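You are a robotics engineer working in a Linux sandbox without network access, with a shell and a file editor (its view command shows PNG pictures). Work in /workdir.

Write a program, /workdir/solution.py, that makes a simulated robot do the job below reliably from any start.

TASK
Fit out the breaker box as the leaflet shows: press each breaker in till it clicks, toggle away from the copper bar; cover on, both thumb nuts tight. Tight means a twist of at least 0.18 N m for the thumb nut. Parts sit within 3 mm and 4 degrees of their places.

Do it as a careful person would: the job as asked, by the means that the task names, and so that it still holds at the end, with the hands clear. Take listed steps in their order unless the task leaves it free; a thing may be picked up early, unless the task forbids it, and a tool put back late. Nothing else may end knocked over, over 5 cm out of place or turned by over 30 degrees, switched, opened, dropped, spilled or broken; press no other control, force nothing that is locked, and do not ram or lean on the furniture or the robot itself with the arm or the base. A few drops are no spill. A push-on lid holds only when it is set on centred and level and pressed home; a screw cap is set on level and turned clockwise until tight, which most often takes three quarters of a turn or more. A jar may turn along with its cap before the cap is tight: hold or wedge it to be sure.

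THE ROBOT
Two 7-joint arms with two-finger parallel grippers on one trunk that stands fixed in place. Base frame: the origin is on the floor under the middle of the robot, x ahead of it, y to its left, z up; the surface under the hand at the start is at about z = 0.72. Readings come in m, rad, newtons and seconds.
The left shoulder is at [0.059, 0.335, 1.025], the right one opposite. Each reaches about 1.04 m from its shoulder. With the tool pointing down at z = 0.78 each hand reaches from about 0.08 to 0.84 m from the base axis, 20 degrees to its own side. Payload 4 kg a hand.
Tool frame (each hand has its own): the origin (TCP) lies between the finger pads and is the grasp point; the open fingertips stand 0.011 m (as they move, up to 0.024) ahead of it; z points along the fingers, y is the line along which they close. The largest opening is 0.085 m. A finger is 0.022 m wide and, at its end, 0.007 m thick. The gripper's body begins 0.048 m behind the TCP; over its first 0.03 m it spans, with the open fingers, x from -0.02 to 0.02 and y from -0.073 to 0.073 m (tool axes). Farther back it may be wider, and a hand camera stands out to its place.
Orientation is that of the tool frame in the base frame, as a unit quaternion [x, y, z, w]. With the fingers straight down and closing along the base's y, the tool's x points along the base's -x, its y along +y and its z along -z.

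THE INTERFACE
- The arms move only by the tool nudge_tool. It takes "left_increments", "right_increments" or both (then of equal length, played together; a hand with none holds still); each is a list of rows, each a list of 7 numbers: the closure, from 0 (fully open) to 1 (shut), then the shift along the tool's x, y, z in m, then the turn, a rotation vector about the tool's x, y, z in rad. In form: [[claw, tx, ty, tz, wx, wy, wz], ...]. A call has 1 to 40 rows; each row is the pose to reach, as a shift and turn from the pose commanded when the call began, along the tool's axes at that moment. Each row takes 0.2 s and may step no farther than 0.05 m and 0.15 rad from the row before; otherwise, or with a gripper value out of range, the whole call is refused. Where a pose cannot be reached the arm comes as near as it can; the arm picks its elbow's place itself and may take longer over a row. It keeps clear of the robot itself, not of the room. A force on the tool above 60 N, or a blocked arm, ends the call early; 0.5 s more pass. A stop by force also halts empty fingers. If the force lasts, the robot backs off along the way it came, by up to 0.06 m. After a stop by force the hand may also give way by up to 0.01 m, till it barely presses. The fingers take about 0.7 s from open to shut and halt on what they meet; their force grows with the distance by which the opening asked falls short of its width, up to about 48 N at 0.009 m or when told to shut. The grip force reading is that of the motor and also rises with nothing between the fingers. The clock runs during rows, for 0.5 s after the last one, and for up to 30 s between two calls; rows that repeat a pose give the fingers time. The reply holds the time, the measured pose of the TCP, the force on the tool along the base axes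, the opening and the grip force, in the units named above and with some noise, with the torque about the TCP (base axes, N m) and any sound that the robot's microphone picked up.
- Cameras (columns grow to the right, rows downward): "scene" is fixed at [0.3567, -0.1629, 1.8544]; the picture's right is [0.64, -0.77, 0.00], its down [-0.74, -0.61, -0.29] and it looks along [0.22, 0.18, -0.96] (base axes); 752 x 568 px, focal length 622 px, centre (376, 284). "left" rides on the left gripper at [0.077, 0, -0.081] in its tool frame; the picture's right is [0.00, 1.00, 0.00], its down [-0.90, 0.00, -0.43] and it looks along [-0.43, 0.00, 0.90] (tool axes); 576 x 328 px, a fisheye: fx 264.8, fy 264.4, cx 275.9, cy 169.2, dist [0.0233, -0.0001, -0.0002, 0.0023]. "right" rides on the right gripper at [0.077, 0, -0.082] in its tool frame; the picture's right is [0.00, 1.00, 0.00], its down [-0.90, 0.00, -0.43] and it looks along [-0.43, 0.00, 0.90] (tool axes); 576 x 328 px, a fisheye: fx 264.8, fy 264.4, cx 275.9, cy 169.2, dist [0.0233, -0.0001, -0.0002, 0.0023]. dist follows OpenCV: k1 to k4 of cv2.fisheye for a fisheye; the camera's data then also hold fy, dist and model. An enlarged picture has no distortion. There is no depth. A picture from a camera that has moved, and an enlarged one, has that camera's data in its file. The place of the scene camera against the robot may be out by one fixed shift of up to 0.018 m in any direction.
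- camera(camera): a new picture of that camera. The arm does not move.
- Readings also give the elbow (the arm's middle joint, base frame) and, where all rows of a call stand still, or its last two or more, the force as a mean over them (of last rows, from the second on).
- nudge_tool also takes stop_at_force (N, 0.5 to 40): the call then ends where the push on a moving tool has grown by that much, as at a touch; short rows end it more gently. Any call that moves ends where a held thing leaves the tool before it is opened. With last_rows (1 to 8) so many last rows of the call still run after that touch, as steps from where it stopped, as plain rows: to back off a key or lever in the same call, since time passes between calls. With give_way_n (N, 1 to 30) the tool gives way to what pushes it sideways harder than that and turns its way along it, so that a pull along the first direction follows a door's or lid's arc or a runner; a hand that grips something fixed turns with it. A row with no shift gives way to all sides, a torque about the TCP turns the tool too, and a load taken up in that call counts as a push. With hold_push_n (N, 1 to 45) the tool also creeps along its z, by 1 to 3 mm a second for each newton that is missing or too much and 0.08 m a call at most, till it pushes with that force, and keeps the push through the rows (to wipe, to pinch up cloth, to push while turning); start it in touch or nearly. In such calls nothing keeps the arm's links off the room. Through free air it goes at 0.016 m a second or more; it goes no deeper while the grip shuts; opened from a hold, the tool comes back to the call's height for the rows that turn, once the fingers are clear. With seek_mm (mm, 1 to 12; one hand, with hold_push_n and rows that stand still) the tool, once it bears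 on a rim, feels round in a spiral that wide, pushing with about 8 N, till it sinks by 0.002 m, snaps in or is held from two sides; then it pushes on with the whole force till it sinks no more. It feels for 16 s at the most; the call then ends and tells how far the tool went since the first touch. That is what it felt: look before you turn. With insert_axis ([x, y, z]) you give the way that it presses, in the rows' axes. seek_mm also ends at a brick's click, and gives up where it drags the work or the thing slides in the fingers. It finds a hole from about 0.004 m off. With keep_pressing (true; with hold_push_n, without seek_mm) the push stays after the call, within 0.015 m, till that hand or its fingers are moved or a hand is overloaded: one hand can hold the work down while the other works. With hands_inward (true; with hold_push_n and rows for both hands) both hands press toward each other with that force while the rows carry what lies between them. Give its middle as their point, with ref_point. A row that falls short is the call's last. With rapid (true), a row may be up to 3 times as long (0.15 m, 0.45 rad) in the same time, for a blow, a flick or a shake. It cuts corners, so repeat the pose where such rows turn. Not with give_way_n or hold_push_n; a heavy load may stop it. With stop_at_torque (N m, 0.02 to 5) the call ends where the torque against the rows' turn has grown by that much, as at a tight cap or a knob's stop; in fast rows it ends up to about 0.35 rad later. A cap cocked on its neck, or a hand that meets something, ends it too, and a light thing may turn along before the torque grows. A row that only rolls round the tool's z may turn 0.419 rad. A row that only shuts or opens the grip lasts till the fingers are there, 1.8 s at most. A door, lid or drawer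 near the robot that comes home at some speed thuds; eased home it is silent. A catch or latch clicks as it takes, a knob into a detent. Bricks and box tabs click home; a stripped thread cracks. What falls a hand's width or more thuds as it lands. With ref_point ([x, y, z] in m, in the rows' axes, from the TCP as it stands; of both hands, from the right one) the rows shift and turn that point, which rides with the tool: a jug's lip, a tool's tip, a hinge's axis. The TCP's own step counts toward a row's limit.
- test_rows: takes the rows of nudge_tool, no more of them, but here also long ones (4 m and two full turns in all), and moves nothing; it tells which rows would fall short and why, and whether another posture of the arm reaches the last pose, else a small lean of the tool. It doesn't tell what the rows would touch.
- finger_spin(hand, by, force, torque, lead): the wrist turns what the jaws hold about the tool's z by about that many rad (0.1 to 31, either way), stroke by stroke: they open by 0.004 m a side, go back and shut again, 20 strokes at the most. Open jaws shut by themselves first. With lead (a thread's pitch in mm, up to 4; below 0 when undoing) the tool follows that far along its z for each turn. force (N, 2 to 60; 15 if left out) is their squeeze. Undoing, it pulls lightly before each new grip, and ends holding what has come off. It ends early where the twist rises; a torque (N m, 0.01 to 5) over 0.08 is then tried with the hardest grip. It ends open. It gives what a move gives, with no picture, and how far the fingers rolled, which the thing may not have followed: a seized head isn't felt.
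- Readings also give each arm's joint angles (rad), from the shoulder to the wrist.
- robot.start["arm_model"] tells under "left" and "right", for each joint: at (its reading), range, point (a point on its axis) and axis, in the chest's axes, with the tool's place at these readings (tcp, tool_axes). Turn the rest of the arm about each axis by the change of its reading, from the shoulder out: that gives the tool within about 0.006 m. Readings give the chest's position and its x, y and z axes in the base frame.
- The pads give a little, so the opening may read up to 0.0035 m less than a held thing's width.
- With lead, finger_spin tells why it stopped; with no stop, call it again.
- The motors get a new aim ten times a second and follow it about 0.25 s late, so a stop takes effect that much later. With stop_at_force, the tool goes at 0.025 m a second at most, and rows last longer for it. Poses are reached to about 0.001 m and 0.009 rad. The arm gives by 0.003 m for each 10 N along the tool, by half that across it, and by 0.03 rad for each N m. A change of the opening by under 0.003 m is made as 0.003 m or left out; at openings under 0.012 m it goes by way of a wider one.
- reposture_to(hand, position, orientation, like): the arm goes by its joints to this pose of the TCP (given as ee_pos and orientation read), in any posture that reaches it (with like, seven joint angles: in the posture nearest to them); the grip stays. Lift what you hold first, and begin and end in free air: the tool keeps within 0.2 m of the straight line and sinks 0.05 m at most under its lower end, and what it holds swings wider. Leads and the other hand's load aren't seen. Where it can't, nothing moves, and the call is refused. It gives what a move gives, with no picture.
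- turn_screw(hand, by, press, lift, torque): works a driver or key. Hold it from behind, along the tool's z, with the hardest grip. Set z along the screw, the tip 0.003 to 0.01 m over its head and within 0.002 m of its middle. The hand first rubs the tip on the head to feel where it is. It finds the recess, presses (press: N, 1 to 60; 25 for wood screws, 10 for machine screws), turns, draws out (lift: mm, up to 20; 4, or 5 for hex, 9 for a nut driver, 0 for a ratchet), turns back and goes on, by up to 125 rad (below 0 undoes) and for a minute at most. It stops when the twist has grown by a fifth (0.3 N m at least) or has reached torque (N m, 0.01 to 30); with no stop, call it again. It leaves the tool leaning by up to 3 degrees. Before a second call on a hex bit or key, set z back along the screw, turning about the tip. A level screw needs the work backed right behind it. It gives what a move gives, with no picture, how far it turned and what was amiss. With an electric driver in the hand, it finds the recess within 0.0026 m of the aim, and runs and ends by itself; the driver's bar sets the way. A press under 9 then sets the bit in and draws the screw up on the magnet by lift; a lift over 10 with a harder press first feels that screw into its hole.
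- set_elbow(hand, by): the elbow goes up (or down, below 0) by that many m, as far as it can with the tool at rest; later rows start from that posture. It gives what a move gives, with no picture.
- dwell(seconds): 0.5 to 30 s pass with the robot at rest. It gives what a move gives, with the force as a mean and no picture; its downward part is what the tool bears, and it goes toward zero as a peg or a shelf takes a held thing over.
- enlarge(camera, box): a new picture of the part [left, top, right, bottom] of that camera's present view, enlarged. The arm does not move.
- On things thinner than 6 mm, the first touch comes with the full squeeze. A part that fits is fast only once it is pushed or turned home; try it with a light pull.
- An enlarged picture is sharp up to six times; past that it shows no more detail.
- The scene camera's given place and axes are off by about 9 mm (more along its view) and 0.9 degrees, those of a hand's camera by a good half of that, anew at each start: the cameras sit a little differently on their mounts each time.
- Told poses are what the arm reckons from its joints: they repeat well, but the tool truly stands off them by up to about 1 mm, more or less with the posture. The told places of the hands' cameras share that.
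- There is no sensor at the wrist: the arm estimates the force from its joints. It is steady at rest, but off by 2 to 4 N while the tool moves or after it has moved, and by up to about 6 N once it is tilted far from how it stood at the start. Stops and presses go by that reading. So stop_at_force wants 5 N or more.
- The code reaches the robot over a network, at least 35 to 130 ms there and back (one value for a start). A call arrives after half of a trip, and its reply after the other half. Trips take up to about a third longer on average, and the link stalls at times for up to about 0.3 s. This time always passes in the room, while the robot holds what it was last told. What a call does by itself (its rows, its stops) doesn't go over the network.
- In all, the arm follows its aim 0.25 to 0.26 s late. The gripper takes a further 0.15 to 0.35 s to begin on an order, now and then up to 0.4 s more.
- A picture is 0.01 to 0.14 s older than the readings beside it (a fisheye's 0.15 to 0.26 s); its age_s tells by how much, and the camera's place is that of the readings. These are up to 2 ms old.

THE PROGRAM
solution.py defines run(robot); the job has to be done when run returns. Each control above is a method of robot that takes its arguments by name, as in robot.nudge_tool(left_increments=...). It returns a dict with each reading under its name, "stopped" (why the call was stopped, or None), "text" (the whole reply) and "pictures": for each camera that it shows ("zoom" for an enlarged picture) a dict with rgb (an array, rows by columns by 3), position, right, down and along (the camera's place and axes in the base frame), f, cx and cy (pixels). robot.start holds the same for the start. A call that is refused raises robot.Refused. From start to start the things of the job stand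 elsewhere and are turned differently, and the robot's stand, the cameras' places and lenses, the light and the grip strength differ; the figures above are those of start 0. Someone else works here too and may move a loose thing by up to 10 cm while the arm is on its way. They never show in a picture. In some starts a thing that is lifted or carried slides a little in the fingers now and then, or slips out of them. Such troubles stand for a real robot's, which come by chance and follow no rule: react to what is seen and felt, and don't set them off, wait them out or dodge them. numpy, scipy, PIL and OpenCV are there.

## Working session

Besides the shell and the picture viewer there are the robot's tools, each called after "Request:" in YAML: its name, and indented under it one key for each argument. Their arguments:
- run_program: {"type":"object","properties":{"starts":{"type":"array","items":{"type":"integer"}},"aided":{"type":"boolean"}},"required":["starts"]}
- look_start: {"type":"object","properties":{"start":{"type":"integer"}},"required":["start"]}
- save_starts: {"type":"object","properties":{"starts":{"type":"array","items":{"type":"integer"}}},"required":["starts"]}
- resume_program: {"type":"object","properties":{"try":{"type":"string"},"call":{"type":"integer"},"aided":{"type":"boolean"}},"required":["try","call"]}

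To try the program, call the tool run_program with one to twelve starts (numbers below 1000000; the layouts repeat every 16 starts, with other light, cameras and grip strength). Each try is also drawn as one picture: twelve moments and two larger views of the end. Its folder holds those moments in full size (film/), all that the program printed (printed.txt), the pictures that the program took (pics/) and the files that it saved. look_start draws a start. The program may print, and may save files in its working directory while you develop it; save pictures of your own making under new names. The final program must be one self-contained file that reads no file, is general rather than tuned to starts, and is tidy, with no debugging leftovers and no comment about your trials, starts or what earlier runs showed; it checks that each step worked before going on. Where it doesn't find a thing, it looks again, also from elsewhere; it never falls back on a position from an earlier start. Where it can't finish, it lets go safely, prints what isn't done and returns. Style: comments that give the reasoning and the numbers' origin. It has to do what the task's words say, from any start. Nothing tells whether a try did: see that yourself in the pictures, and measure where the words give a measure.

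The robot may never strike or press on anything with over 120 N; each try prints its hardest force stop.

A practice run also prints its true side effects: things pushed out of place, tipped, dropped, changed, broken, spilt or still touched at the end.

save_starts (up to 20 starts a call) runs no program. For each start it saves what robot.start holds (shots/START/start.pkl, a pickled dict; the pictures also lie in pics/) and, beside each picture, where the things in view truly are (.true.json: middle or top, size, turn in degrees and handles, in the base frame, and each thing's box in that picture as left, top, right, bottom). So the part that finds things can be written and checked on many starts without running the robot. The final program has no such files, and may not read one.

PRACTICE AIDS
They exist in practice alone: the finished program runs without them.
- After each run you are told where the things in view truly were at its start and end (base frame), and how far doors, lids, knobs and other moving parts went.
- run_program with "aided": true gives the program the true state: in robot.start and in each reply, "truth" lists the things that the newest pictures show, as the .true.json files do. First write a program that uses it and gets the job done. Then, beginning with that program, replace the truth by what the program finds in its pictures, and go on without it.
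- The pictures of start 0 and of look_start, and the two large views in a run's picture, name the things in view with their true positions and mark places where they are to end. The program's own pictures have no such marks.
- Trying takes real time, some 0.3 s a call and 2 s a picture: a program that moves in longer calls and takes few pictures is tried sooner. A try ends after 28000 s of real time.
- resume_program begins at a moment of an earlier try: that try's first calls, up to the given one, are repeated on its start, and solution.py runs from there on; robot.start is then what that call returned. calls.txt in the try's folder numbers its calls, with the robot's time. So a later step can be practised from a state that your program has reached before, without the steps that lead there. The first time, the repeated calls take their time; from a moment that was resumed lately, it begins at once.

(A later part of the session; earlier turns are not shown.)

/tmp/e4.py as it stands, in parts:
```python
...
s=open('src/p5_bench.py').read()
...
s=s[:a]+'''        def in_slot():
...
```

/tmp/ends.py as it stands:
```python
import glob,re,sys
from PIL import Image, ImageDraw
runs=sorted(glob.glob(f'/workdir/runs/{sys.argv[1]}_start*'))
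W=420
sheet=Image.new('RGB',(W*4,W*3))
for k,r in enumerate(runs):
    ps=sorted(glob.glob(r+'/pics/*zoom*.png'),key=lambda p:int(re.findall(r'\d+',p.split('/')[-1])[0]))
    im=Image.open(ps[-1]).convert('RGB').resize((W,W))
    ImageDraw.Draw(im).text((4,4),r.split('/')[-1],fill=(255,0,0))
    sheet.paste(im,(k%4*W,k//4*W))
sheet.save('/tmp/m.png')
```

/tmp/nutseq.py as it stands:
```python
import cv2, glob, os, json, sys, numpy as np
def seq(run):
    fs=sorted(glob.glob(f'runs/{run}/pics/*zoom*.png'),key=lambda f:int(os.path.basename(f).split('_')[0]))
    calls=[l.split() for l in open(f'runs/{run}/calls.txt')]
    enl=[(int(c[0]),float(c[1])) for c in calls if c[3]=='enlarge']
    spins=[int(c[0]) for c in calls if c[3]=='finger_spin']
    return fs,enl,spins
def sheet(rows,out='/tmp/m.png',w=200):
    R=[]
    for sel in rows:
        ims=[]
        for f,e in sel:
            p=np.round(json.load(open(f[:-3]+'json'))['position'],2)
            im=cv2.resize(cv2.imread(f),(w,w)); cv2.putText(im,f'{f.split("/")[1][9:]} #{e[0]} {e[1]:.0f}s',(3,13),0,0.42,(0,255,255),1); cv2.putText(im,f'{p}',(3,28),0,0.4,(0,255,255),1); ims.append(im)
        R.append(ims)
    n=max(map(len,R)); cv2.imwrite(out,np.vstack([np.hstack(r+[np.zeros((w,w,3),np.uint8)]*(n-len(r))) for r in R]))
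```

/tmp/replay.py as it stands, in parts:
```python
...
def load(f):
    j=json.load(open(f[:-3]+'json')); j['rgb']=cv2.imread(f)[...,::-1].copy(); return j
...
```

Request:
run_program:
  starts: [120,122,124,127,132,134,135,131,133,141,142,137]

```text
start 120: the program ran to its end; ended at 1455 s after 508 calls; force stops 0; side effects: none; picture: runs/058_start120/film.png
truly, at the start (base frame, m): breaker cover middle [0.595, -0.31, 0.753], turned -90.0 degrees; double breaker middle [0.748, 0.414, 0.757], turned 44.0 degrees; ground-fault breaker middle [0.743, 0.333, 0.744], turned -42.0 degrees; single breaker middle [0.731, 0.094, 0.744], turned 179.0 degrees; single breaker middle [0.462, 0.302, 0.741], turned -180.0 degrees; ground-fault breaker middle [0.736, 0.19, 0.744], turned 137.0 degrees; single breaker middle [0.639, 0.446, 0.744], turned -25.0 degrees; single breaker middle [0.737, -0.02, 0.744], turned -135.0 degrees; thumb nut middle [0.793, -0.318, 0.74], turned 94.0 degrees; thumb nut middle [0.721, -0.24, 0.74], turned -15.0 degrees; breaker box middle [0.595, 0.03, 0.771], turned -90.0 degrees; breaker box kit board middle [0.64, -0.01, 0.73], turned -90.0 degrees
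truly, at the end (base frame, m): breaker cover middle [0.596, 0.03, 0.811], turned -90.0 degrees; double breaker middle [0.596, 0.106, 0.782], turned -90.0 degrees; ground-fault breaker middle [0.595, 0.068, 0.782], turned -90.0 degrees; single breaker middle [0.595, -0.033, 0.782], turned -90.0 degrees; single breaker middle [0.595, 0.043, 0.782], turned -90.0 degrees; ground-fault breaker middle [0.595, -0.008, 0.782], turned -90.0 degrees; single breaker middle [0.595, 0.017, 0.782], turned -90.0 degrees; single breaker middle [0.595, -0.059, 0.782], turned -90.0 degrees; thumb nut middle [0.595, -0.099, 0.809], turned 144.0 degrees; thumb nut middle [0.596, 0.159, 0.809], turned 107.0 degrees
Done.

start 122: the program ran to its end; ended at 2306 s after 829 calls; force stops 0; side effects: none; picture: runs/058_start122/film.png
truly, at the start (base frame, m): breaker cover middle [0.595, -0.41, 0.753], turned -90.0 degrees; double breaker middle [0.725, 0.357, 0.757], turned -16.0 degrees; ground-fault breaker middle [0.466, 0.22, 0.742], turned 180.0 degrees; single breaker middle [0.591, 0.228, 0.744], turned 92.0 degrees; single breaker middle [0.653, 0.394, 0.74], turned 90.0 degrees; ground-fault breaker middle [0.83, 0.205, 0.739], turned 0.0 degrees; single breaker middle [0.524, 0.341, 0.744], turned 108.0 degrees; single breaker middle [0.601, 0.131, 0.744], turned 172.0 degrees; thumb nut middle [0.795, -0.385, 0.74], turned 14.0 degrees; thumb nut middle [0.722, -0.21, 0.74], turned -36.0 degrees; breaker box middle [0.595, -0.07, 0.771], turned -90.0 degrees; breaker box kit board middle [0.64, -0.11, 0.73], turned -90.0 degrees
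truly, at the end (base frame, m): breaker cover middle [0.597, -0.069, 0.811], turned -90.0 degrees; double breaker middle [0.596, 0.007, 0.782], turned -90.0 degrees; ground-fault breaker middle [0.596, -0.031, 0.782], turned -90.0 degrees; single breaker middle [0.596, -0.056, 0.782], turned -90.0 degrees; single breaker middle [0.596, -0.133, 0.782], turned -90.0 degrees; ground-fault breaker middle [0.596, -0.107, 0.782], turned -90.0 degrees; single breaker middle [0.596, -0.082, 0.782], turned -90.0 degrees; single breaker middle [0.596, -0.158, 0.782], turned -90.0 degrees; thumb nut middle [0.596, -0.198, 0.809], turned 174.0 degrees; thumb nut middle [0.596, 0.06, 0.809], turned 111.0 degrees
Trouble: the ground-fault breaker slipped in the right hand.
Trouble: the single breaker slipped in the left hand.
Trouble: the thumb nut slipped in the right hand.
Trouble: the thumb nut slipped in the right hand.
Trouble: the thumb nut slipped in the right hand.
Trouble: the thumb nut slipped in the right hand.
Trouble: no hand gets at the thumb nut.
Trouble: no hand gets at the thumb nut.
Trouble: no hand gets at the thumb nut.
Trouble: no hand gets at the thumb nut.
Trouble: no hand gets at the thumb nut.
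Trouble: no hand gets at the thumb nut.
Trouble: no hand gets at the thumb nut.
Done.

start 124: the program ran to its end; ended at 1746 s after 648 calls; force stops 0; side effects: none; picture: runs/058_start124/film.png
truly, at the start (base frame, m): breaker cover middle [0.595, -0.41, 0.753], turned -90.0 degrees; double breaker middle [0.709, 0.387, 0.753], turned 90.0 degrees; ground-fault breaker middle [0.634, 0.158, 0.744], turned 6.0 degrees; single breaker middle [0.787, 0.201, 0.744], turned -11.0 degrees; single breaker middle [0.722, 0.292, 0.744], turned -16.0 degrees; ground-fault breaker middle [0.737, -0.032, 0.744], turned -97.0 degrees; single breaker middle [0.642, 0.27, 0.744], turned -114.0 degrees; single breaker middle [0.713, 0.185, 0.744], turned -96.0 degrees; thumb nut middle [0.743, -0.146, 0.74], turned 172.0 degrees; thumb nut middle [0.762, -0.372, 0.74], turned -133.0 degrees; breaker box middle [0.595, -0.07, 0.771], turned -90.0 degrees; breaker box kit board middle [0.64, -0.11, 0.73], turned -90.0 degrees
truly, at the end (base frame, m): breaker cover middle [0.596, -0.07, 0.811], turned -90.0 degrees; double breaker middle [0.596, 0.006, 0.782], turned -90.0 degrees; ground-fault breaker middle [0.596, -0.032, 0.782], turned -90.0 degrees; single breaker middle [0.596, -0.133, 0.782], turned -90.0 degrees; single breaker middle [0.596, -0.082, 0.782], turned -90.0 degrees; ground-fault breaker middle [0.596, -0.108, 0.782], turned -90.0 degrees; single breaker middle [0.596, -0.057, 0.782], turned -90.0 degrees; single breaker middle [0.596, -0.159, 0.782], turned -90.0 degrees; thumb nut middle [0.596, -0.199, 0.809], turned 0.0 degrees; thumb nut middle [0.596, 0.059, 0.809], turned 66.0 degrees
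Trouble: no double breaker is to be seen.
Trouble: the double breaker slipped in the left hand.
Trouble: the double breaker slipped in the left hand.
Trouble: the ground-fault breaker slipped in the right hand.
Trouble: the single breaker slipped in the left hand.
Trouble: the single breaker slipped in the right hand.
Done.

start 127: the program ran to its end; ended at 1279 s after 430 calls; force stops 0; side effects: none; picture: runs/058_start127/film.png
truly, at the start (base frame, m): breaker cover middle [0.595, -0.36, 0.753], turned -90.0 degrees; double breaker middle [0.703, 0.394, 0.757], turned -177.0 degrees; ground-fault breaker middle [0.494, 0.213, 0.744], turned 105.0 degrees; single breaker middle [0.624, 0.28, 0.744], turned 78.0 degrees; single breaker middle [0.568, 0.395, 0.744], turned -51.0 degrees; ground-fault breaker middle [0.768, 0.228, 0.744], turned 3.0 degrees; single breaker middle [0.762, 0.396, 0.769], turned -169.0 degrees; single breaker middle [0.756, -0.123, 0.744], turned 14.0 degrees; thumb nut middle [0.765, -0.431, 0.74], turned -167.0 degrees; thumb nut middle [0.78, -0.383, 0.74], turned -111.0 degrees; breaker box middle [0.595, -0.02, 0.771], turned -90.0 degrees; breaker box kit board middle [0.64, -0.06, 0.73], turned -90.0 degrees
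truly, at the end (base frame, m): breaker cover middle [0.595, -0.019, 0.811], turned -90.0 degrees; double breaker middle [0.596, 0.056, 0.782], turned -90.0 degrees; ground-fault breaker middle [0.596, 0.018, 0.782], turned -90.0 degrees; single breaker middle [0.596, -0.033, 0.782], turned -90.0 degrees; single breaker middle [0.595, -0.083, 0.782], turned -90.0 degrees; ground-fault breaker middle [0.595, -0.058, 0.782], turned -90.0 degrees; single breaker middle [0.596, -0.007, 0.782], turned -90.0 degrees; single breaker middle [0.595, -0.109, 0.782], turned -90.0 degrees; thumb nut middle [0.596, 0.109, 0.809], turned -134.0 degrees; thumb nut middle [0.595, -0.149, 0.809], turned -24.0 degrees
Done.

start 132: the program ran to its end; ended at 1847 s after 690 calls; force stops 0; side effects: none; picture: runs/058_start132/film.png
truly, at the start (base frame, m): breaker cover middle [0.595, -0.31, 0.753], turned -90.0 degrees; double breaker middle [0.488, 0.417, 0.757], turned -130.0 degrees; ground-fault breaker middle [0.787, 0.284, 0.744], turned 65.0 degrees; single breaker middle [0.662, 0.338, 0.744], turned 108.0 degrees; single breaker middle [0.466, 0.191, 0.742], turned -180.0 degrees; ground-fault breaker middle [0.452, 0.289, 0.739], turned 180.0 degrees; single breaker middle [0.615, 0.427, 0.744], turned -168.0 degrees; single breaker middle [0.779, 0.366, 0.744], turned -7.0 degrees; thumb nut middle [0.754, 0.085, 0.74], turned 48.0 degrees; thumb nut middle [0.715, -0.259, 0.74], turned 124.0 degrees; breaker box middle [0.595, 0.03, 0.771], turned -90.0 degrees; breaker box kit board middle [0.64, -0.01, 0.73], turned -90.0 degrees
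truly, at the end (base frame, m): breaker cover middle [0.596, 0.03, 0.811], turned -90.0 degrees; double breaker middle [0.596, 0.106, 0.782], turned -90.0 degrees; ground-fault breaker middle [0.596, -0.008, 0.782], turned -90.0 degrees; single breaker middle [0.596, 0.017, 0.782], turned -90.0 degrees; single breaker middle [0.596, 0.043, 0.782], turned -90.0 degrees; ground-fault breaker middle [0.596, 0.068, 0.782], turned -90.0 degrees; single breaker middle [0.596, -0.034, 0.782], turned -90.0 degrees; single breaker middle [0.596, -0.059, 0.782], turned -90.0 degrees; thumb nut middle [0.596, -0.099, 0.809], turned 97.0 degrees; thumb nut middle [0.596, 0.159, 0.809], turned 128.0 degrees
Trouble: the ground-fault breaker slipped in the left hand.
Trouble: the ground-fault breaker slipped in the left hand.
Trouble: the ground-fault breaker slipped in the right hand.
Trouble: the cover slipped in the right hand.
Trouble: the thumb nut slipped in the right hand.
Trouble: the thumb nut slipped in the right hand.
Done.

start 134: the program ran to its end; ended at 1355 s after 466 calls; force stops 0; side effects: none; picture: runs/058_start134/film.png
truly, at the start (base frame, m): breaker cover middle [0.595, -0.41, 0.753], turned -90.0 degrees; double breaker middle [0.462, 0.334, 0.754], turned -180.0 degrees; ground-fault breaker middle [0.587, 0.389, 0.74], turned 90.0 degrees; single breaker middle [0.462, 0.171, 0.741], turned -180.0 degrees; single breaker middle [0.714, 0.121, 0.744], turned 40.0 degrees; ground-fault breaker middle [0.722, 0.038, 0.744], turned -23.0 degrees; single breaker middle [0.706, 0.392, 0.74], turned 90.0 degrees; single breaker middle [0.793, 0.169, 0.744], turned -13.0 degrees; thumb nut middle [0.765, -0.476, 0.74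], turned 45.0 degrees; thumb nut middle [0.724, -0.219, 0.74], turned 41.0 degrees; breaker box middle [0.595, -0.07, 0.771], turned -90.0 degrees; breaker box kit board middle [0.64, -0.11, 0.73], turned -90.0 degrees
truly, at the end (base frame, m): breaker cover middle [0.595, -0.07, 0.811], turned -90.0 degrees; double breaker middle [0.596, 0.007, 0.782], turned -90.0 degrees; ground-fault breaker middle [0.596, -0.031, 0.782], turned -90.0 degrees; single breaker middle [0.596, -0.082, 0.782], turned -91.0 degrees; single breaker middle [0.596, -0.133, 0.782], turned -91.0 degrees; ground-fault breaker middle [0.596, -0.108, 0.782], turned -90.0 degrees; single breaker middle [0.596, -0.057, 0.782], turned -90.0 degrees; single breaker middle [0.596, -0.158, 0.782], turned -90.0 degrees; thumb nut middle [0.595, -0.199, 0.809], turned 78.0 degrees; thumb nut middle [0.596, 0.059, 0.809], turned 140.0 degrees
Done.

start 135: the program ran to its end; ended at 1544 s after 525 calls; force stops 0; side effects: none; picture: runs/058_start135/film.png
truly, at the start (base frame, m): breaker cover middle [0.645, -0.31, 0.753], turned -90.0 degrees; double breaker middle [0.734, 0.47, 0.757], turned 97.0 degrees; ground-fault breaker middle [0.682, 0.29, 0.744], turned 4.0 degrees; single breaker middle [0.784, 0.13, 0.744], turned -158.0 degrees; single breaker middle [0.613, 0.476, 0.743], turned 90.0 degrees; ground-fault breaker middle [0.759, 0.377, 0.744], turned -127.0 degrees; single breaker middle [0.555, 0.399, 0.744], turned -117.0 degrees; single breaker middle [0.852, 0.348, 0.744], turned -18.0 degrees; thumb nut middle [0.781, -0.392, 0.74], turned 101.0 degrees; thumb nut middle [0.767, -0.339, 0.74], turned 90.0 degrees; breaker box middle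 [0.645, 0.03, 0.771], turned -90.0 degrees; breaker box kit board middle [0.69, -0.01, 0.73], turned -90.0 degrees
truly, at the end (base frame, m): breaker cover middle [0.646, 0.03, 0.811], turned -90.0 degrees; double breaker middle [0.646, 0.106, 0.782], turned -90.0 degrees; ground-fault breaker middle [0.646, 0.068, 0.782], turned -90.0 degrees; single breaker middle [0.645, -0.059, 0.782], turned -90.0 degrees; single breaker middle [0.645, 0.017, 0.782], turned -90.0 degrees; ground-fault breaker middle [0.645, -0.008, 0.782], turned -90.0 degrees; single breaker middle [0.646, 0.043, 0.782], turned -90.0 degrees; single breaker middle [0.645, -0.033, 0.782], turned -90.0 degrees; thumb nut middle [0.645, -0.099, 0.809], turned -163.0 degrees; thumb nut middle [0.646, 0.159, 0.809], turned 73.0 degrees
Trouble: the single breaker slipped in the left hand.
Trouble: the single breaker slipped in the right hand.
Trouble: the single breaker slipped in the left hand.
Done.

start 131: the program ran to its end; ended at 2185 s after 799 calls; force stops 0; side effects: none; picture: runs/058_start131/film.png
truly, at the start (base frame, m): breaker cover middle [0.595, -0.31, 0.753], turned -90.0 degrees; double breaker middle [0.759, 0.465, 0.757], turned 125.0 degrees; ground-fault breaker middle [0.632, 0.477, 0.743], turned 90.0 degrees; single breaker middle [0.525, 0.24, 0.744], turned -39.0 degrees; single breaker middle [0.698, 0.289, 0.744], turned -141.0 degrees; ground-fault breaker middle [0.66, 0.228, 0.744], turned -89.0 degrees; single breaker middle [0.551, 0.369, 0.744], turned -58.0 degrees; single breaker middle [0.658, 0.386, 0.744], turned -88.0 degrees; thumb nut middle [0.758, -0.385, 0.74], turned 0.0 degrees; thumb nut middle [0.816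, -0.351, 0.733], turned -86.0 degrees; breaker box middle [0.595, 0.03, 0.771], turned -90.0 degrees; breaker box kit board middle [0.64, -0.01, 0.73], turned -90.0 degrees; breaker box leaflet middle [0.903, -0.01, 0.853], turned -90.0 degrees
truly, at the end (base frame, m): breaker cover middle [0.596, 0.031, 0.811], turned -90.0 degrees; double breaker middle [0.595, 0.106, 0.782], turned -90.0 degrees; ground-fault breaker middle [0.595, 0.068, 0.782], turned -90.0 degrees; single breaker middle [0.596, -0.059, 0.782], turned -90.0 degrees; single breaker middle [0.595, 0.017, 0.782], turned -90.0 degrees; ground-fault breaker middle [0.596, -0.008, 0.782], turned -90.0 degrees; single breaker middle [0.595, 0.043, 0.782], turned -90.0 degrees; single breaker middle [0.596, -0.033, 0.782], turned -90.0 degrees; thumb nut middle [0.595, 0.159, 0.809], turned 40.0 degrees; thumb nut middle [0.596, -0.099, 0.809], turned -83.0 degrees
Trouble: the grip on the ground-fault breaker is 0 mm wide.
Trouble: the ground-fault breaker slipped in the right hand.
Trouble: the single breaker slipped in the left hand.
Trouble: the single breaker slipped in the left hand.
Trouble: the cover slipped in the right hand.
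Trouble: the thumb nut slipped in the right hand.
Trouble: the thumb nut slipped in the right hand.
Trouble: the thumb nut slipped in the right hand.
Trouble: no hand gets at the thumb nut.
Done.

start 133: the program ran to its end; ended at 1337 s after 466 calls; force stops 0; side effects: none; picture: runs/058_start133/film.png
truly, at the start (base frame, m): breaker cover middle [0.595, -0.36, 0.753], turned -90.0 degrees; double breaker middle [0.725, 0.408, 0.757], turned 85.0 degrees; ground-fault breaker middle [0.519, 0.286, 0.744], turned 85.0 degrees; single breaker middle [0.461, 0.167, 0.74], turned 180.0 degrees; single breaker middle [0.618, 0.421, 0.744], turned 86.0 degrees; ground-fault breaker middle [0.785, 0.207, 0.744], turned -3.0 degrees; single breaker middle [0.501, 0.364, 0.744], turned 9.0 degrees; single breaker middle [0.686, 0.198, 0.744], turned 48.0 degrees; thumb nut middle [0.719, -0.158, 0.74], turned -60.0 degrees; thumb nut middle [0.796, -0.38, 0.74], turned 65.0 degrees; breaker box middle [0.595, -0.02, 0.771], turned -90.0 degrees; breaker box kit board middle [0.64, -0.06, 0.73], turned -90.0 degrees
truly, at the end (base frame, m): breaker cover middle [0.596, -0.02, 0.811], turned -90.0 degrees; double breaker middle [0.595, 0.056, 0.782], turned -90.0 degrees; ground-fault breaker middle [0.595, 0.018, 0.782], turned -90.0 degrees; single breaker middle [0.596, -0.083, 0.782], turned -89.0 degrees; single breaker middle [0.595, -0.007, 0.782], turned -90.0 degrees; ground-fault breaker middle [0.595, -0.058, 0.782], turned -90.0 degrees; single breaker middle [0.595, -0.032, 0.782], turned -90.0 degrees; single breaker middle [0.596, -0.109, 0.782], turned -90.0 degrees; thumb nut middle [0.595, 0.109, 0.809], turned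 27.0 degrees; thumb nut middle [0.596, -0.149, 0.809], turned 46.0 degrees
Trouble: the fingers met something on their way to the single breaker.
Done.

start 141: the program ran to its end; ended at 1680 s after 621 calls; force stops 0; side effects: none; picture: runs/058_start141/film.png
truly, at the start (base frame, m): breaker cover middle [0.595, -0.41, 0.753], turned -90.0 degrees; double breaker middle [0.692, 0.252, 0.757], turned 26.0 degrees; ground-fault breaker middle [0.604, 0.188, 0.744], turned -152.0 degrees; single breaker middle [0.628, 0.39, 0.74], turned 90.0 degrees; single breaker middle [0.661, 0.125, 0.744], turned -95.0 degrees; ground-fault breaker middle [0.461, 0.083, 0.74], turned -180.0 degrees; single breaker middle [0.458, 0.204, 0.739], turned -180.0 degrees; single breaker middle [0.8, 0.178, 0.744], turned 0.0 degrees; thumb nut middle [0.75, -0.223, 0.74], turned 164.0 degrees; thumb nut middle [0.811, -0.384, 0.733], turned -147.0 degrees; breaker box middle [0.595, -0.07, 0.771], turned -90.0 degrees; breaker box kit board middle [0.64, -0.11, 0.73], turned -90.0 degrees
truly, at the end (base frame, m): breaker cover middle [0.596, -0.07, 0.811], turned -90.0 degrees; double breaker middle [0.596, 0.006, 0.782], turned -90.0 degrees; ground-fault breaker middle [0.596, -0.108, 0.782], turned -91.0 degrees; single breaker middle [0.596, -0.083, 0.782], turned -90.0 degrees; single breaker middle [0.596, -0.057, 0.782], turned -90.0 degrees; ground-fault breaker middle [0.596, -0.032, 0.782], turned -90.0 degrees; single breaker middle [0.596, -0.133, 0.782], turned -90.0 degrees; single breaker middle [0.596, -0.159, 0.782], turned -90.0 degrees; thumb nut middle [0.596, 0.059, 0.809], turned -28.0 degrees; thumb nut middle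 [0.596, -0.199, 0.809], turned -60.0 degrees
Trouble: the single breaker slipped in the left hand.
Trouble: the single breaker slipped in the right hand.
Done.

start 142: the program ran to its end; ended at 1460 s after 524 calls; force stops 0; side effects: none; picture: runs/058_start142/film.png
truly, at the start (base frame, m): breaker cover middle [0.595, -0.36, 0.753], turned -90.0 degrees; double breaker middle [0.821, 0.27, 0.753], turned 0.0 degrees; ground-fault breaker middle [0.489, 0.263, 0.744], turned 47.0 degrees; single breaker middle [0.675, 0.283, 0.744], turned 130.0 degrees; single breaker middle [0.581, 0.45, 0.739], turned 90.0 degrees; ground-fault breaker middle [0.722, -0.036, 0.744], turned -167.0 degrees; single breaker middle [0.56, 0.257, 0.769], turned 30.0 degrees; single breaker middle [0.706, 0.395, 0.744], turned 144.0 degrees; thumb nut middle [0.833, -0.363, 0.728], turned -21.0 degrees; thumb nut middle [0.739, -0.153, 0.74], turned -122.0 degrees; breaker box middle [0.595, -0.02, 0.771], turned -90.0 degrees; breaker box kit board middle [0.64, -0.06, 0.73], turned -90.0 degrees
truly, at the end (base frame, m): breaker cover middle [0.595, -0.02, 0.811], turned -90.0 degrees; double breaker middle [0.595, 0.056, 0.782], turned -90.0 degrees; ground-fault breaker middle [0.595, 0.018, 0.782], turned -90.0 degrees; single breaker middle [0.596, -0.083, 0.782], turned -90.0 degrees; single breaker middle [0.595, -0.032, 0.782], turned -90.0 degrees; ground-fault breaker middle [0.595, -0.058, 0.782], turned -90.0 degrees; single breaker middle [0.595, -0.007, 0.782], turned -90.0 degrees; single breaker middle [0.596, -0.109, 0.782], turned -90.0 degrees; thumb nut middle [0.596, -0.149, 0.809], turned 87.0 degrees; thumb nut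 middle [0.595, 0.109, 0.809], turned -52.0 degrees
Done.

start 137: the program ran to its end; ended at 1416 s after 492 calls; force stops 0; side effects: none; picture: runs/058_start137/film.png
truly, at the start (base frame, m): breaker cover middle [0.595, -0.21, 0.753], turned -90.0 degrees; double breaker middle [0.582, 0.359, 0.757], turned 141.0 degrees; ground-fault breaker middle [0.751, 0.148, 0.744], turned 13.0 degrees; single breaker middle [0.725, 0.376, 0.744], turned 165.0 degrees; single breaker middle [0.61, 0.449, 0.744], turned -68.0 degrees; ground-fault breaker middle [0.751, 0.595, 0.74], turned 90.0 degrees; single breaker middle [0.521, 0.463, 0.744], turned -98.0 degrees; single breaker middle [0.75, 0.478, 0.744], turned 24.0 degrees; thumb nut middle [0.777, -0.297, 0.74], turned -60.0 degrees; thumb nut middle [0.71, -0.062, 0.74], turned -58.0 degrees; breaker box middle [0.595, 0.13, 0.771], turned -90.0 degrees; breaker box kit board middle [0.639, 0.09, 0.73], turned -90.0 degrees
truly, at the end (base frame, m): breaker cover middle [0.596, 0.129, 0.811], turned -90.0 degrees; double breaker middle [0.596, 0.206, 0.782], turned -91.0 degrees; ground-fault breaker middle [0.595, 0.092, 0.782], turned -90.0 degrees; single breaker middle [0.595, 0.067, 0.782], turned -90.0 degrees; single breaker middle [0.596, 0.117, 0.782], turned -90.0 degrees; ground-fault breaker middle [0.596, 0.168, 0.782], turned -90.0 degrees; single breaker middle [0.596, 0.143, 0.782], turned -90.0 degrees; single breaker middle [0.595, 0.041, 0.782], turned -90.0 degrees; thumb nut middle [0.595, 0.001, 0.809], turned 161.0 degrees; thumb nut middle [0.596, 0.259, 0.809], turned -39.0 degrees
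Trouble: the fingers met something on their way to the single breaker.
Done.
```

```bash
cd /workdir; python3 /tmp/ends.py 058; cp /tmp/m.png /tmp/ends.png; python3 - <<'E'
import sys; sys.path.insert(0,'/tmp')
from nutseq import *
for run,t0 in (('058_start122',1150),('058_start131',1250)):
    fs,enl,sp=seq(run)
    J=[json.load(open(f[:-3]+'json')) for f in fs]
    print(run,len(fs),sp)
    print(' | '.join(f"{k}:{e[1]:.0f}s {np.round(np.array(j['position'])*100).astype(int).tolist()}".replace(' ','').replace('s[',' [') for k,(j,e) in enumerate(zip(J,enl)) if e[1]>t0))
E
```

```text
058_start122 215 [674, 675, 676, 677, 678, 816, 817, 818, 819, 820]
135:1154 [59,-7,105] | 136:1158 [65,-33,93] | 137:1167 [65,-33,89] | 138:1172 [65,1,94] | 139:1180 [65,1,99] | 140:1188 [66,-17,92] | 141:1197 [66,-17,88] | 142:1210 [59,6,104] | 143:1213 [42,13,97] | 144:1218 [75,-16,101] | 145:1222 [65,-2,95] | 146:1232 [82,-37,94] | 147:1243 [83,-36,90] | 148:1253 [70,-27,104] | 149:1256 [65,-12,99] | 150:1271 [74,-39,92] | 151:1284 [75,-22,93] | 152:1306 [75,-16,104] | 153:1311 [73,-35,97] | 154:1325 [70,-25,92] | 155:1335 [82,-20,92] | 156:1347 [68,-38,94] | 157:1355 [75,-22,94] | 158:1365 [75,-20,90] | 159:1380 [42,-1,104] | 160:1383 [30,9,99] | 161:1390 [38,15,82] | 162:1400 [39,13,79] | 163:1405 [40,0,88] | 164:1420 [44,7,91] | 165:1430 [44,7,87] | 166:1433 [56,13,95] | 167:1437 [58,14,94] | 168:1459 [60,6,101] | 169:1462 [66,-2,98] | 170:1464 [66,3,95] | 171:1674 [60,6,101] | 172:1678 [61,-4,98] | 173:1687 [71,-33,104] | 174:1690 [68,-51,97] | 175:1700 [67,-39,92] | 176:1714 [67,-38,94] | 177:1727 [71,-32,104] | 178:1730 [68,-14,97] | 179:1739 [77,-29,92] | 180:1748 [68,-38,94] | 181:1762 [71,-32,104] | 182:1765 [68,-14,97] | 183:1778 [71,-41,92] | 184:1791 [67,-38,94] | 185:1804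 [71,-32,104] | 186:1807 [59,-18,97] | 187:1819 [77,-29,92] | 188:1829 [67,-38,94] | 189:1842 [71,-32,104] | 190:1847 [68,-51,97] | 191:1859 [74,-26,92] | 192:1869 [67,-38,93] | 193:1885 [71,-33,104] | 194:1888 [68,-51,97] | 195:1903 [67,-26,92] | 196:1914 [67,-38,94] | 197:1927 [71,-32,104] | 198:1931 [68,-14,97] | 199:1944 [71,-40,92] | 200:1958 [69,-36,94] | 201:1967 [70,-35,90] | 202:1974 [38,14,77] | 203:1996 [38,-14,82] | 204:2006 [38,-12,78] | 205:2011 [40,-10,88] | 206:2034 [33,-5,91] | 207:2043 [33,-6,87] | 208:2049 [67,-20,95] | 209:2053 [67,-21,94] | 210:2075 [60,-20,101] | 211:2080 [61,-32,96] | 212:2091 [53,-16,95] | 213:2293 [60,-20,101] | 214:2296 [58,-30,98]
058_start131 200 [624, 625, 626, 627, 628, 786, 787, 788, 789, 790]
148:1263 [77,-41,94] | 149:1273 [78,-42,90] | 150:1282 [35,-12,88] | 151:1284 [36,-12,88] | 152:1306 [36,-20,91] | 153:1316 [36,-20,87] | 154:1324 [59,24,95] | 155:1328 [59,24,94] | 156:1348 [59,16,101] | 157:1351 [61,5,98] | 158:1353 [63,9,95] | 159:1561 [59,16,101] | 160:1564 [55,6,98] | 161:1576 [85,-35,93] | 162:1586 [85,-35,89] | 163:1598 [58,-20,104] | 164:1601 [65,-37,97] | 165:1605 [57,-39,102] | 166:1608 [55,-56,96] | 167:1617 [69,-39,89] | 168:1628 [68,-39,85] | 169:1632 [38,-2,83] | 170:1644 [38,2,82] | 171:1654 [38,0,79] | 172:1668 [38,-8,104] | 173:1671 [23,4,97] | 174:1688 [30,-8,91] | 175:1704 [41,-13,92] | 176:1725 [38,-8,104] | 177:1728 [23,-2,99] | 178:1745 [46,-8,90] | 179:1762 [41,-13,92] | 180:1777 [32,-3,90] | 181:1794 [41,-13,92] | 182:1807 [38,-7,104] | 183:1812 [57,-10,97] | 184:1822 [43,-14,91] | 185:1837 [42,-13,92] | 186:1847 [41,-11,89] | 187:1852 [38,12,80] | 188:1873 [38,-15,85] | 189:1883 [38,-14,81] | 190:1888 [41,20,88] | 191:1912 [40,24,91] | 192:1923 [40,24,87] | 193:1927 [59,-2,94] | 194:1932 [67,-10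,94] | 195:1952 [59,-10,101] | 196:1955 [61,-23,96] | 197:1959 [60,-18,96] | 198:2172 [60,-10,101] | 199:2176 [64,-22,96]
```

View /tmp/ends.png

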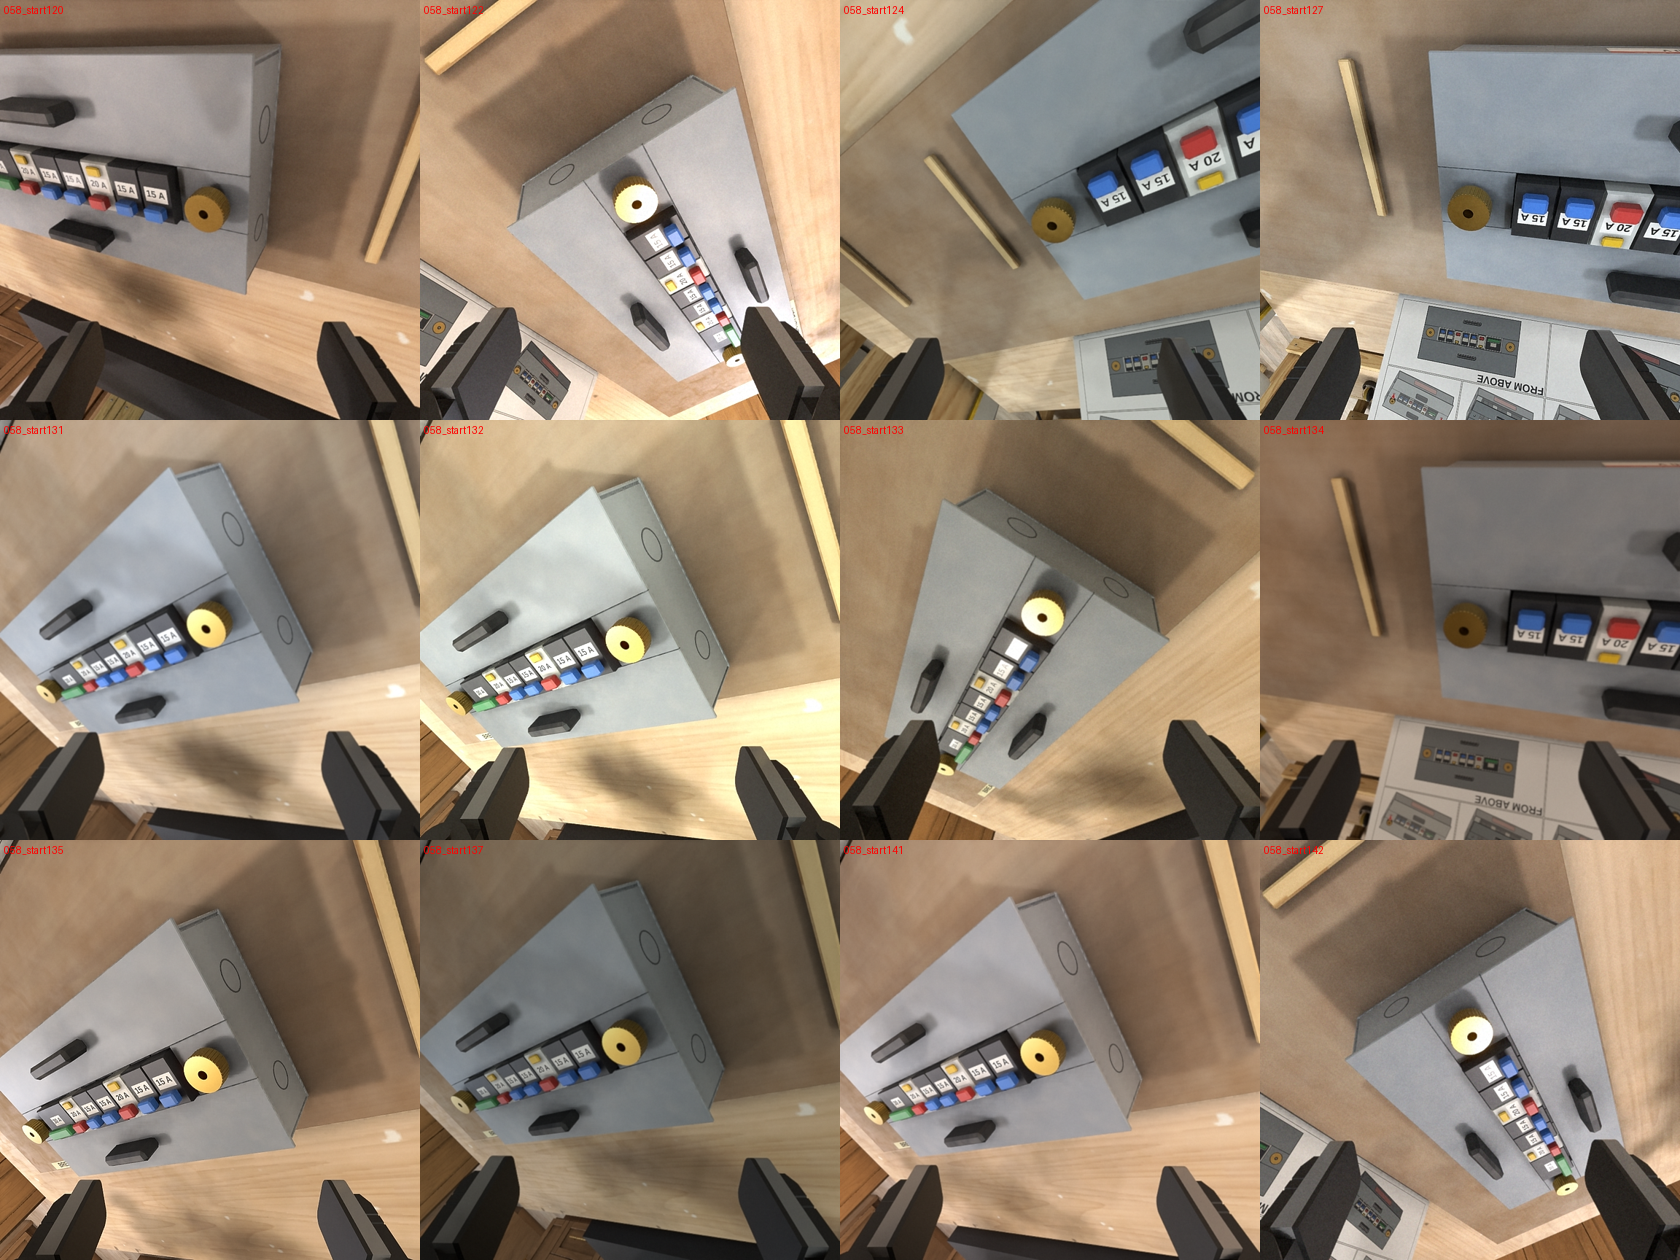

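```bash
cd /workdir; python3 - <<'E'
import sys; sys.path.insert(0,'/tmp')
from nutseq import *
a=seq('058_start122'); b=seq('058_start131')
g=lambda s,ks:[(s[0][k],s[1][k]) for k in ks]
sheet([g(a,range(147,154)),g(a,range(154,161)),g(a,[173,174,175,176,179,180,183]),g(a,[184,187,188,196,199,200,201]),g(b,range(171,178)),g(b,range(178,185)),g(b,range(185,189))],w=250)
E
```

```text
(no output)
```

View /tmp/m.png

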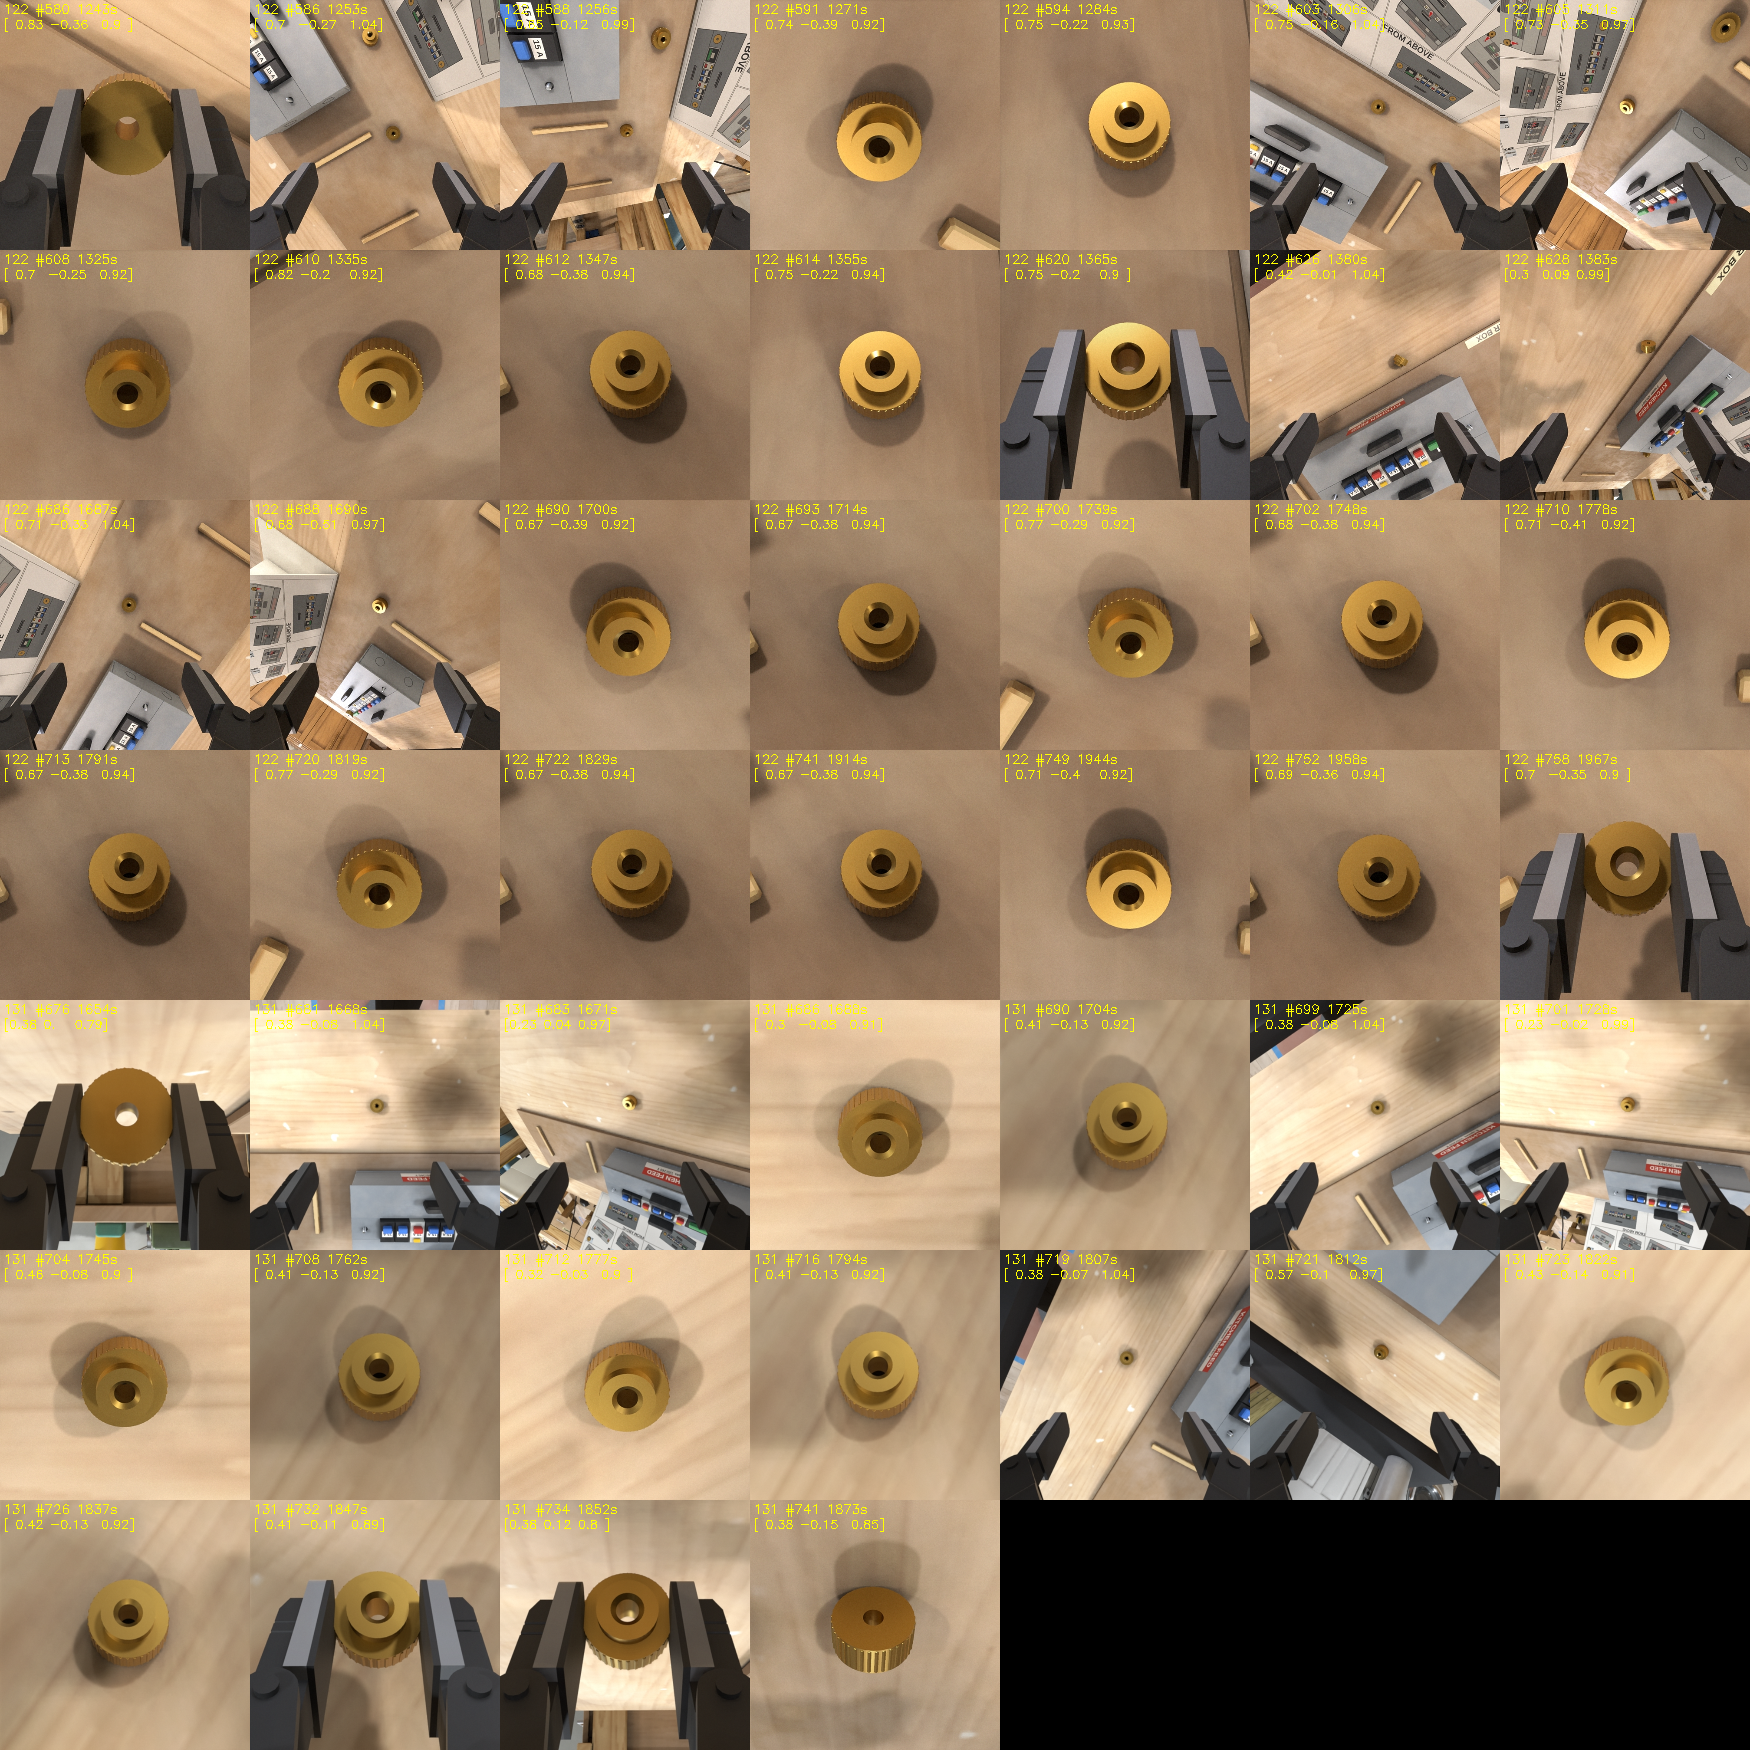

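Request:
save_starts:
  starts: [122,131,124]

```text
shots/122: start.pkl, pics/000_scene.true.json, pics/000_right.true.json, pics/000_left.true.json
shots/131: start.pkl, pics/000_scene.true.json, pics/000_right.true.json, pics/000_left.true.json
shots/124: start.pkl, pics/000_scene.true.json, pics/000_right.true.json, pics/000_left.true.json
```

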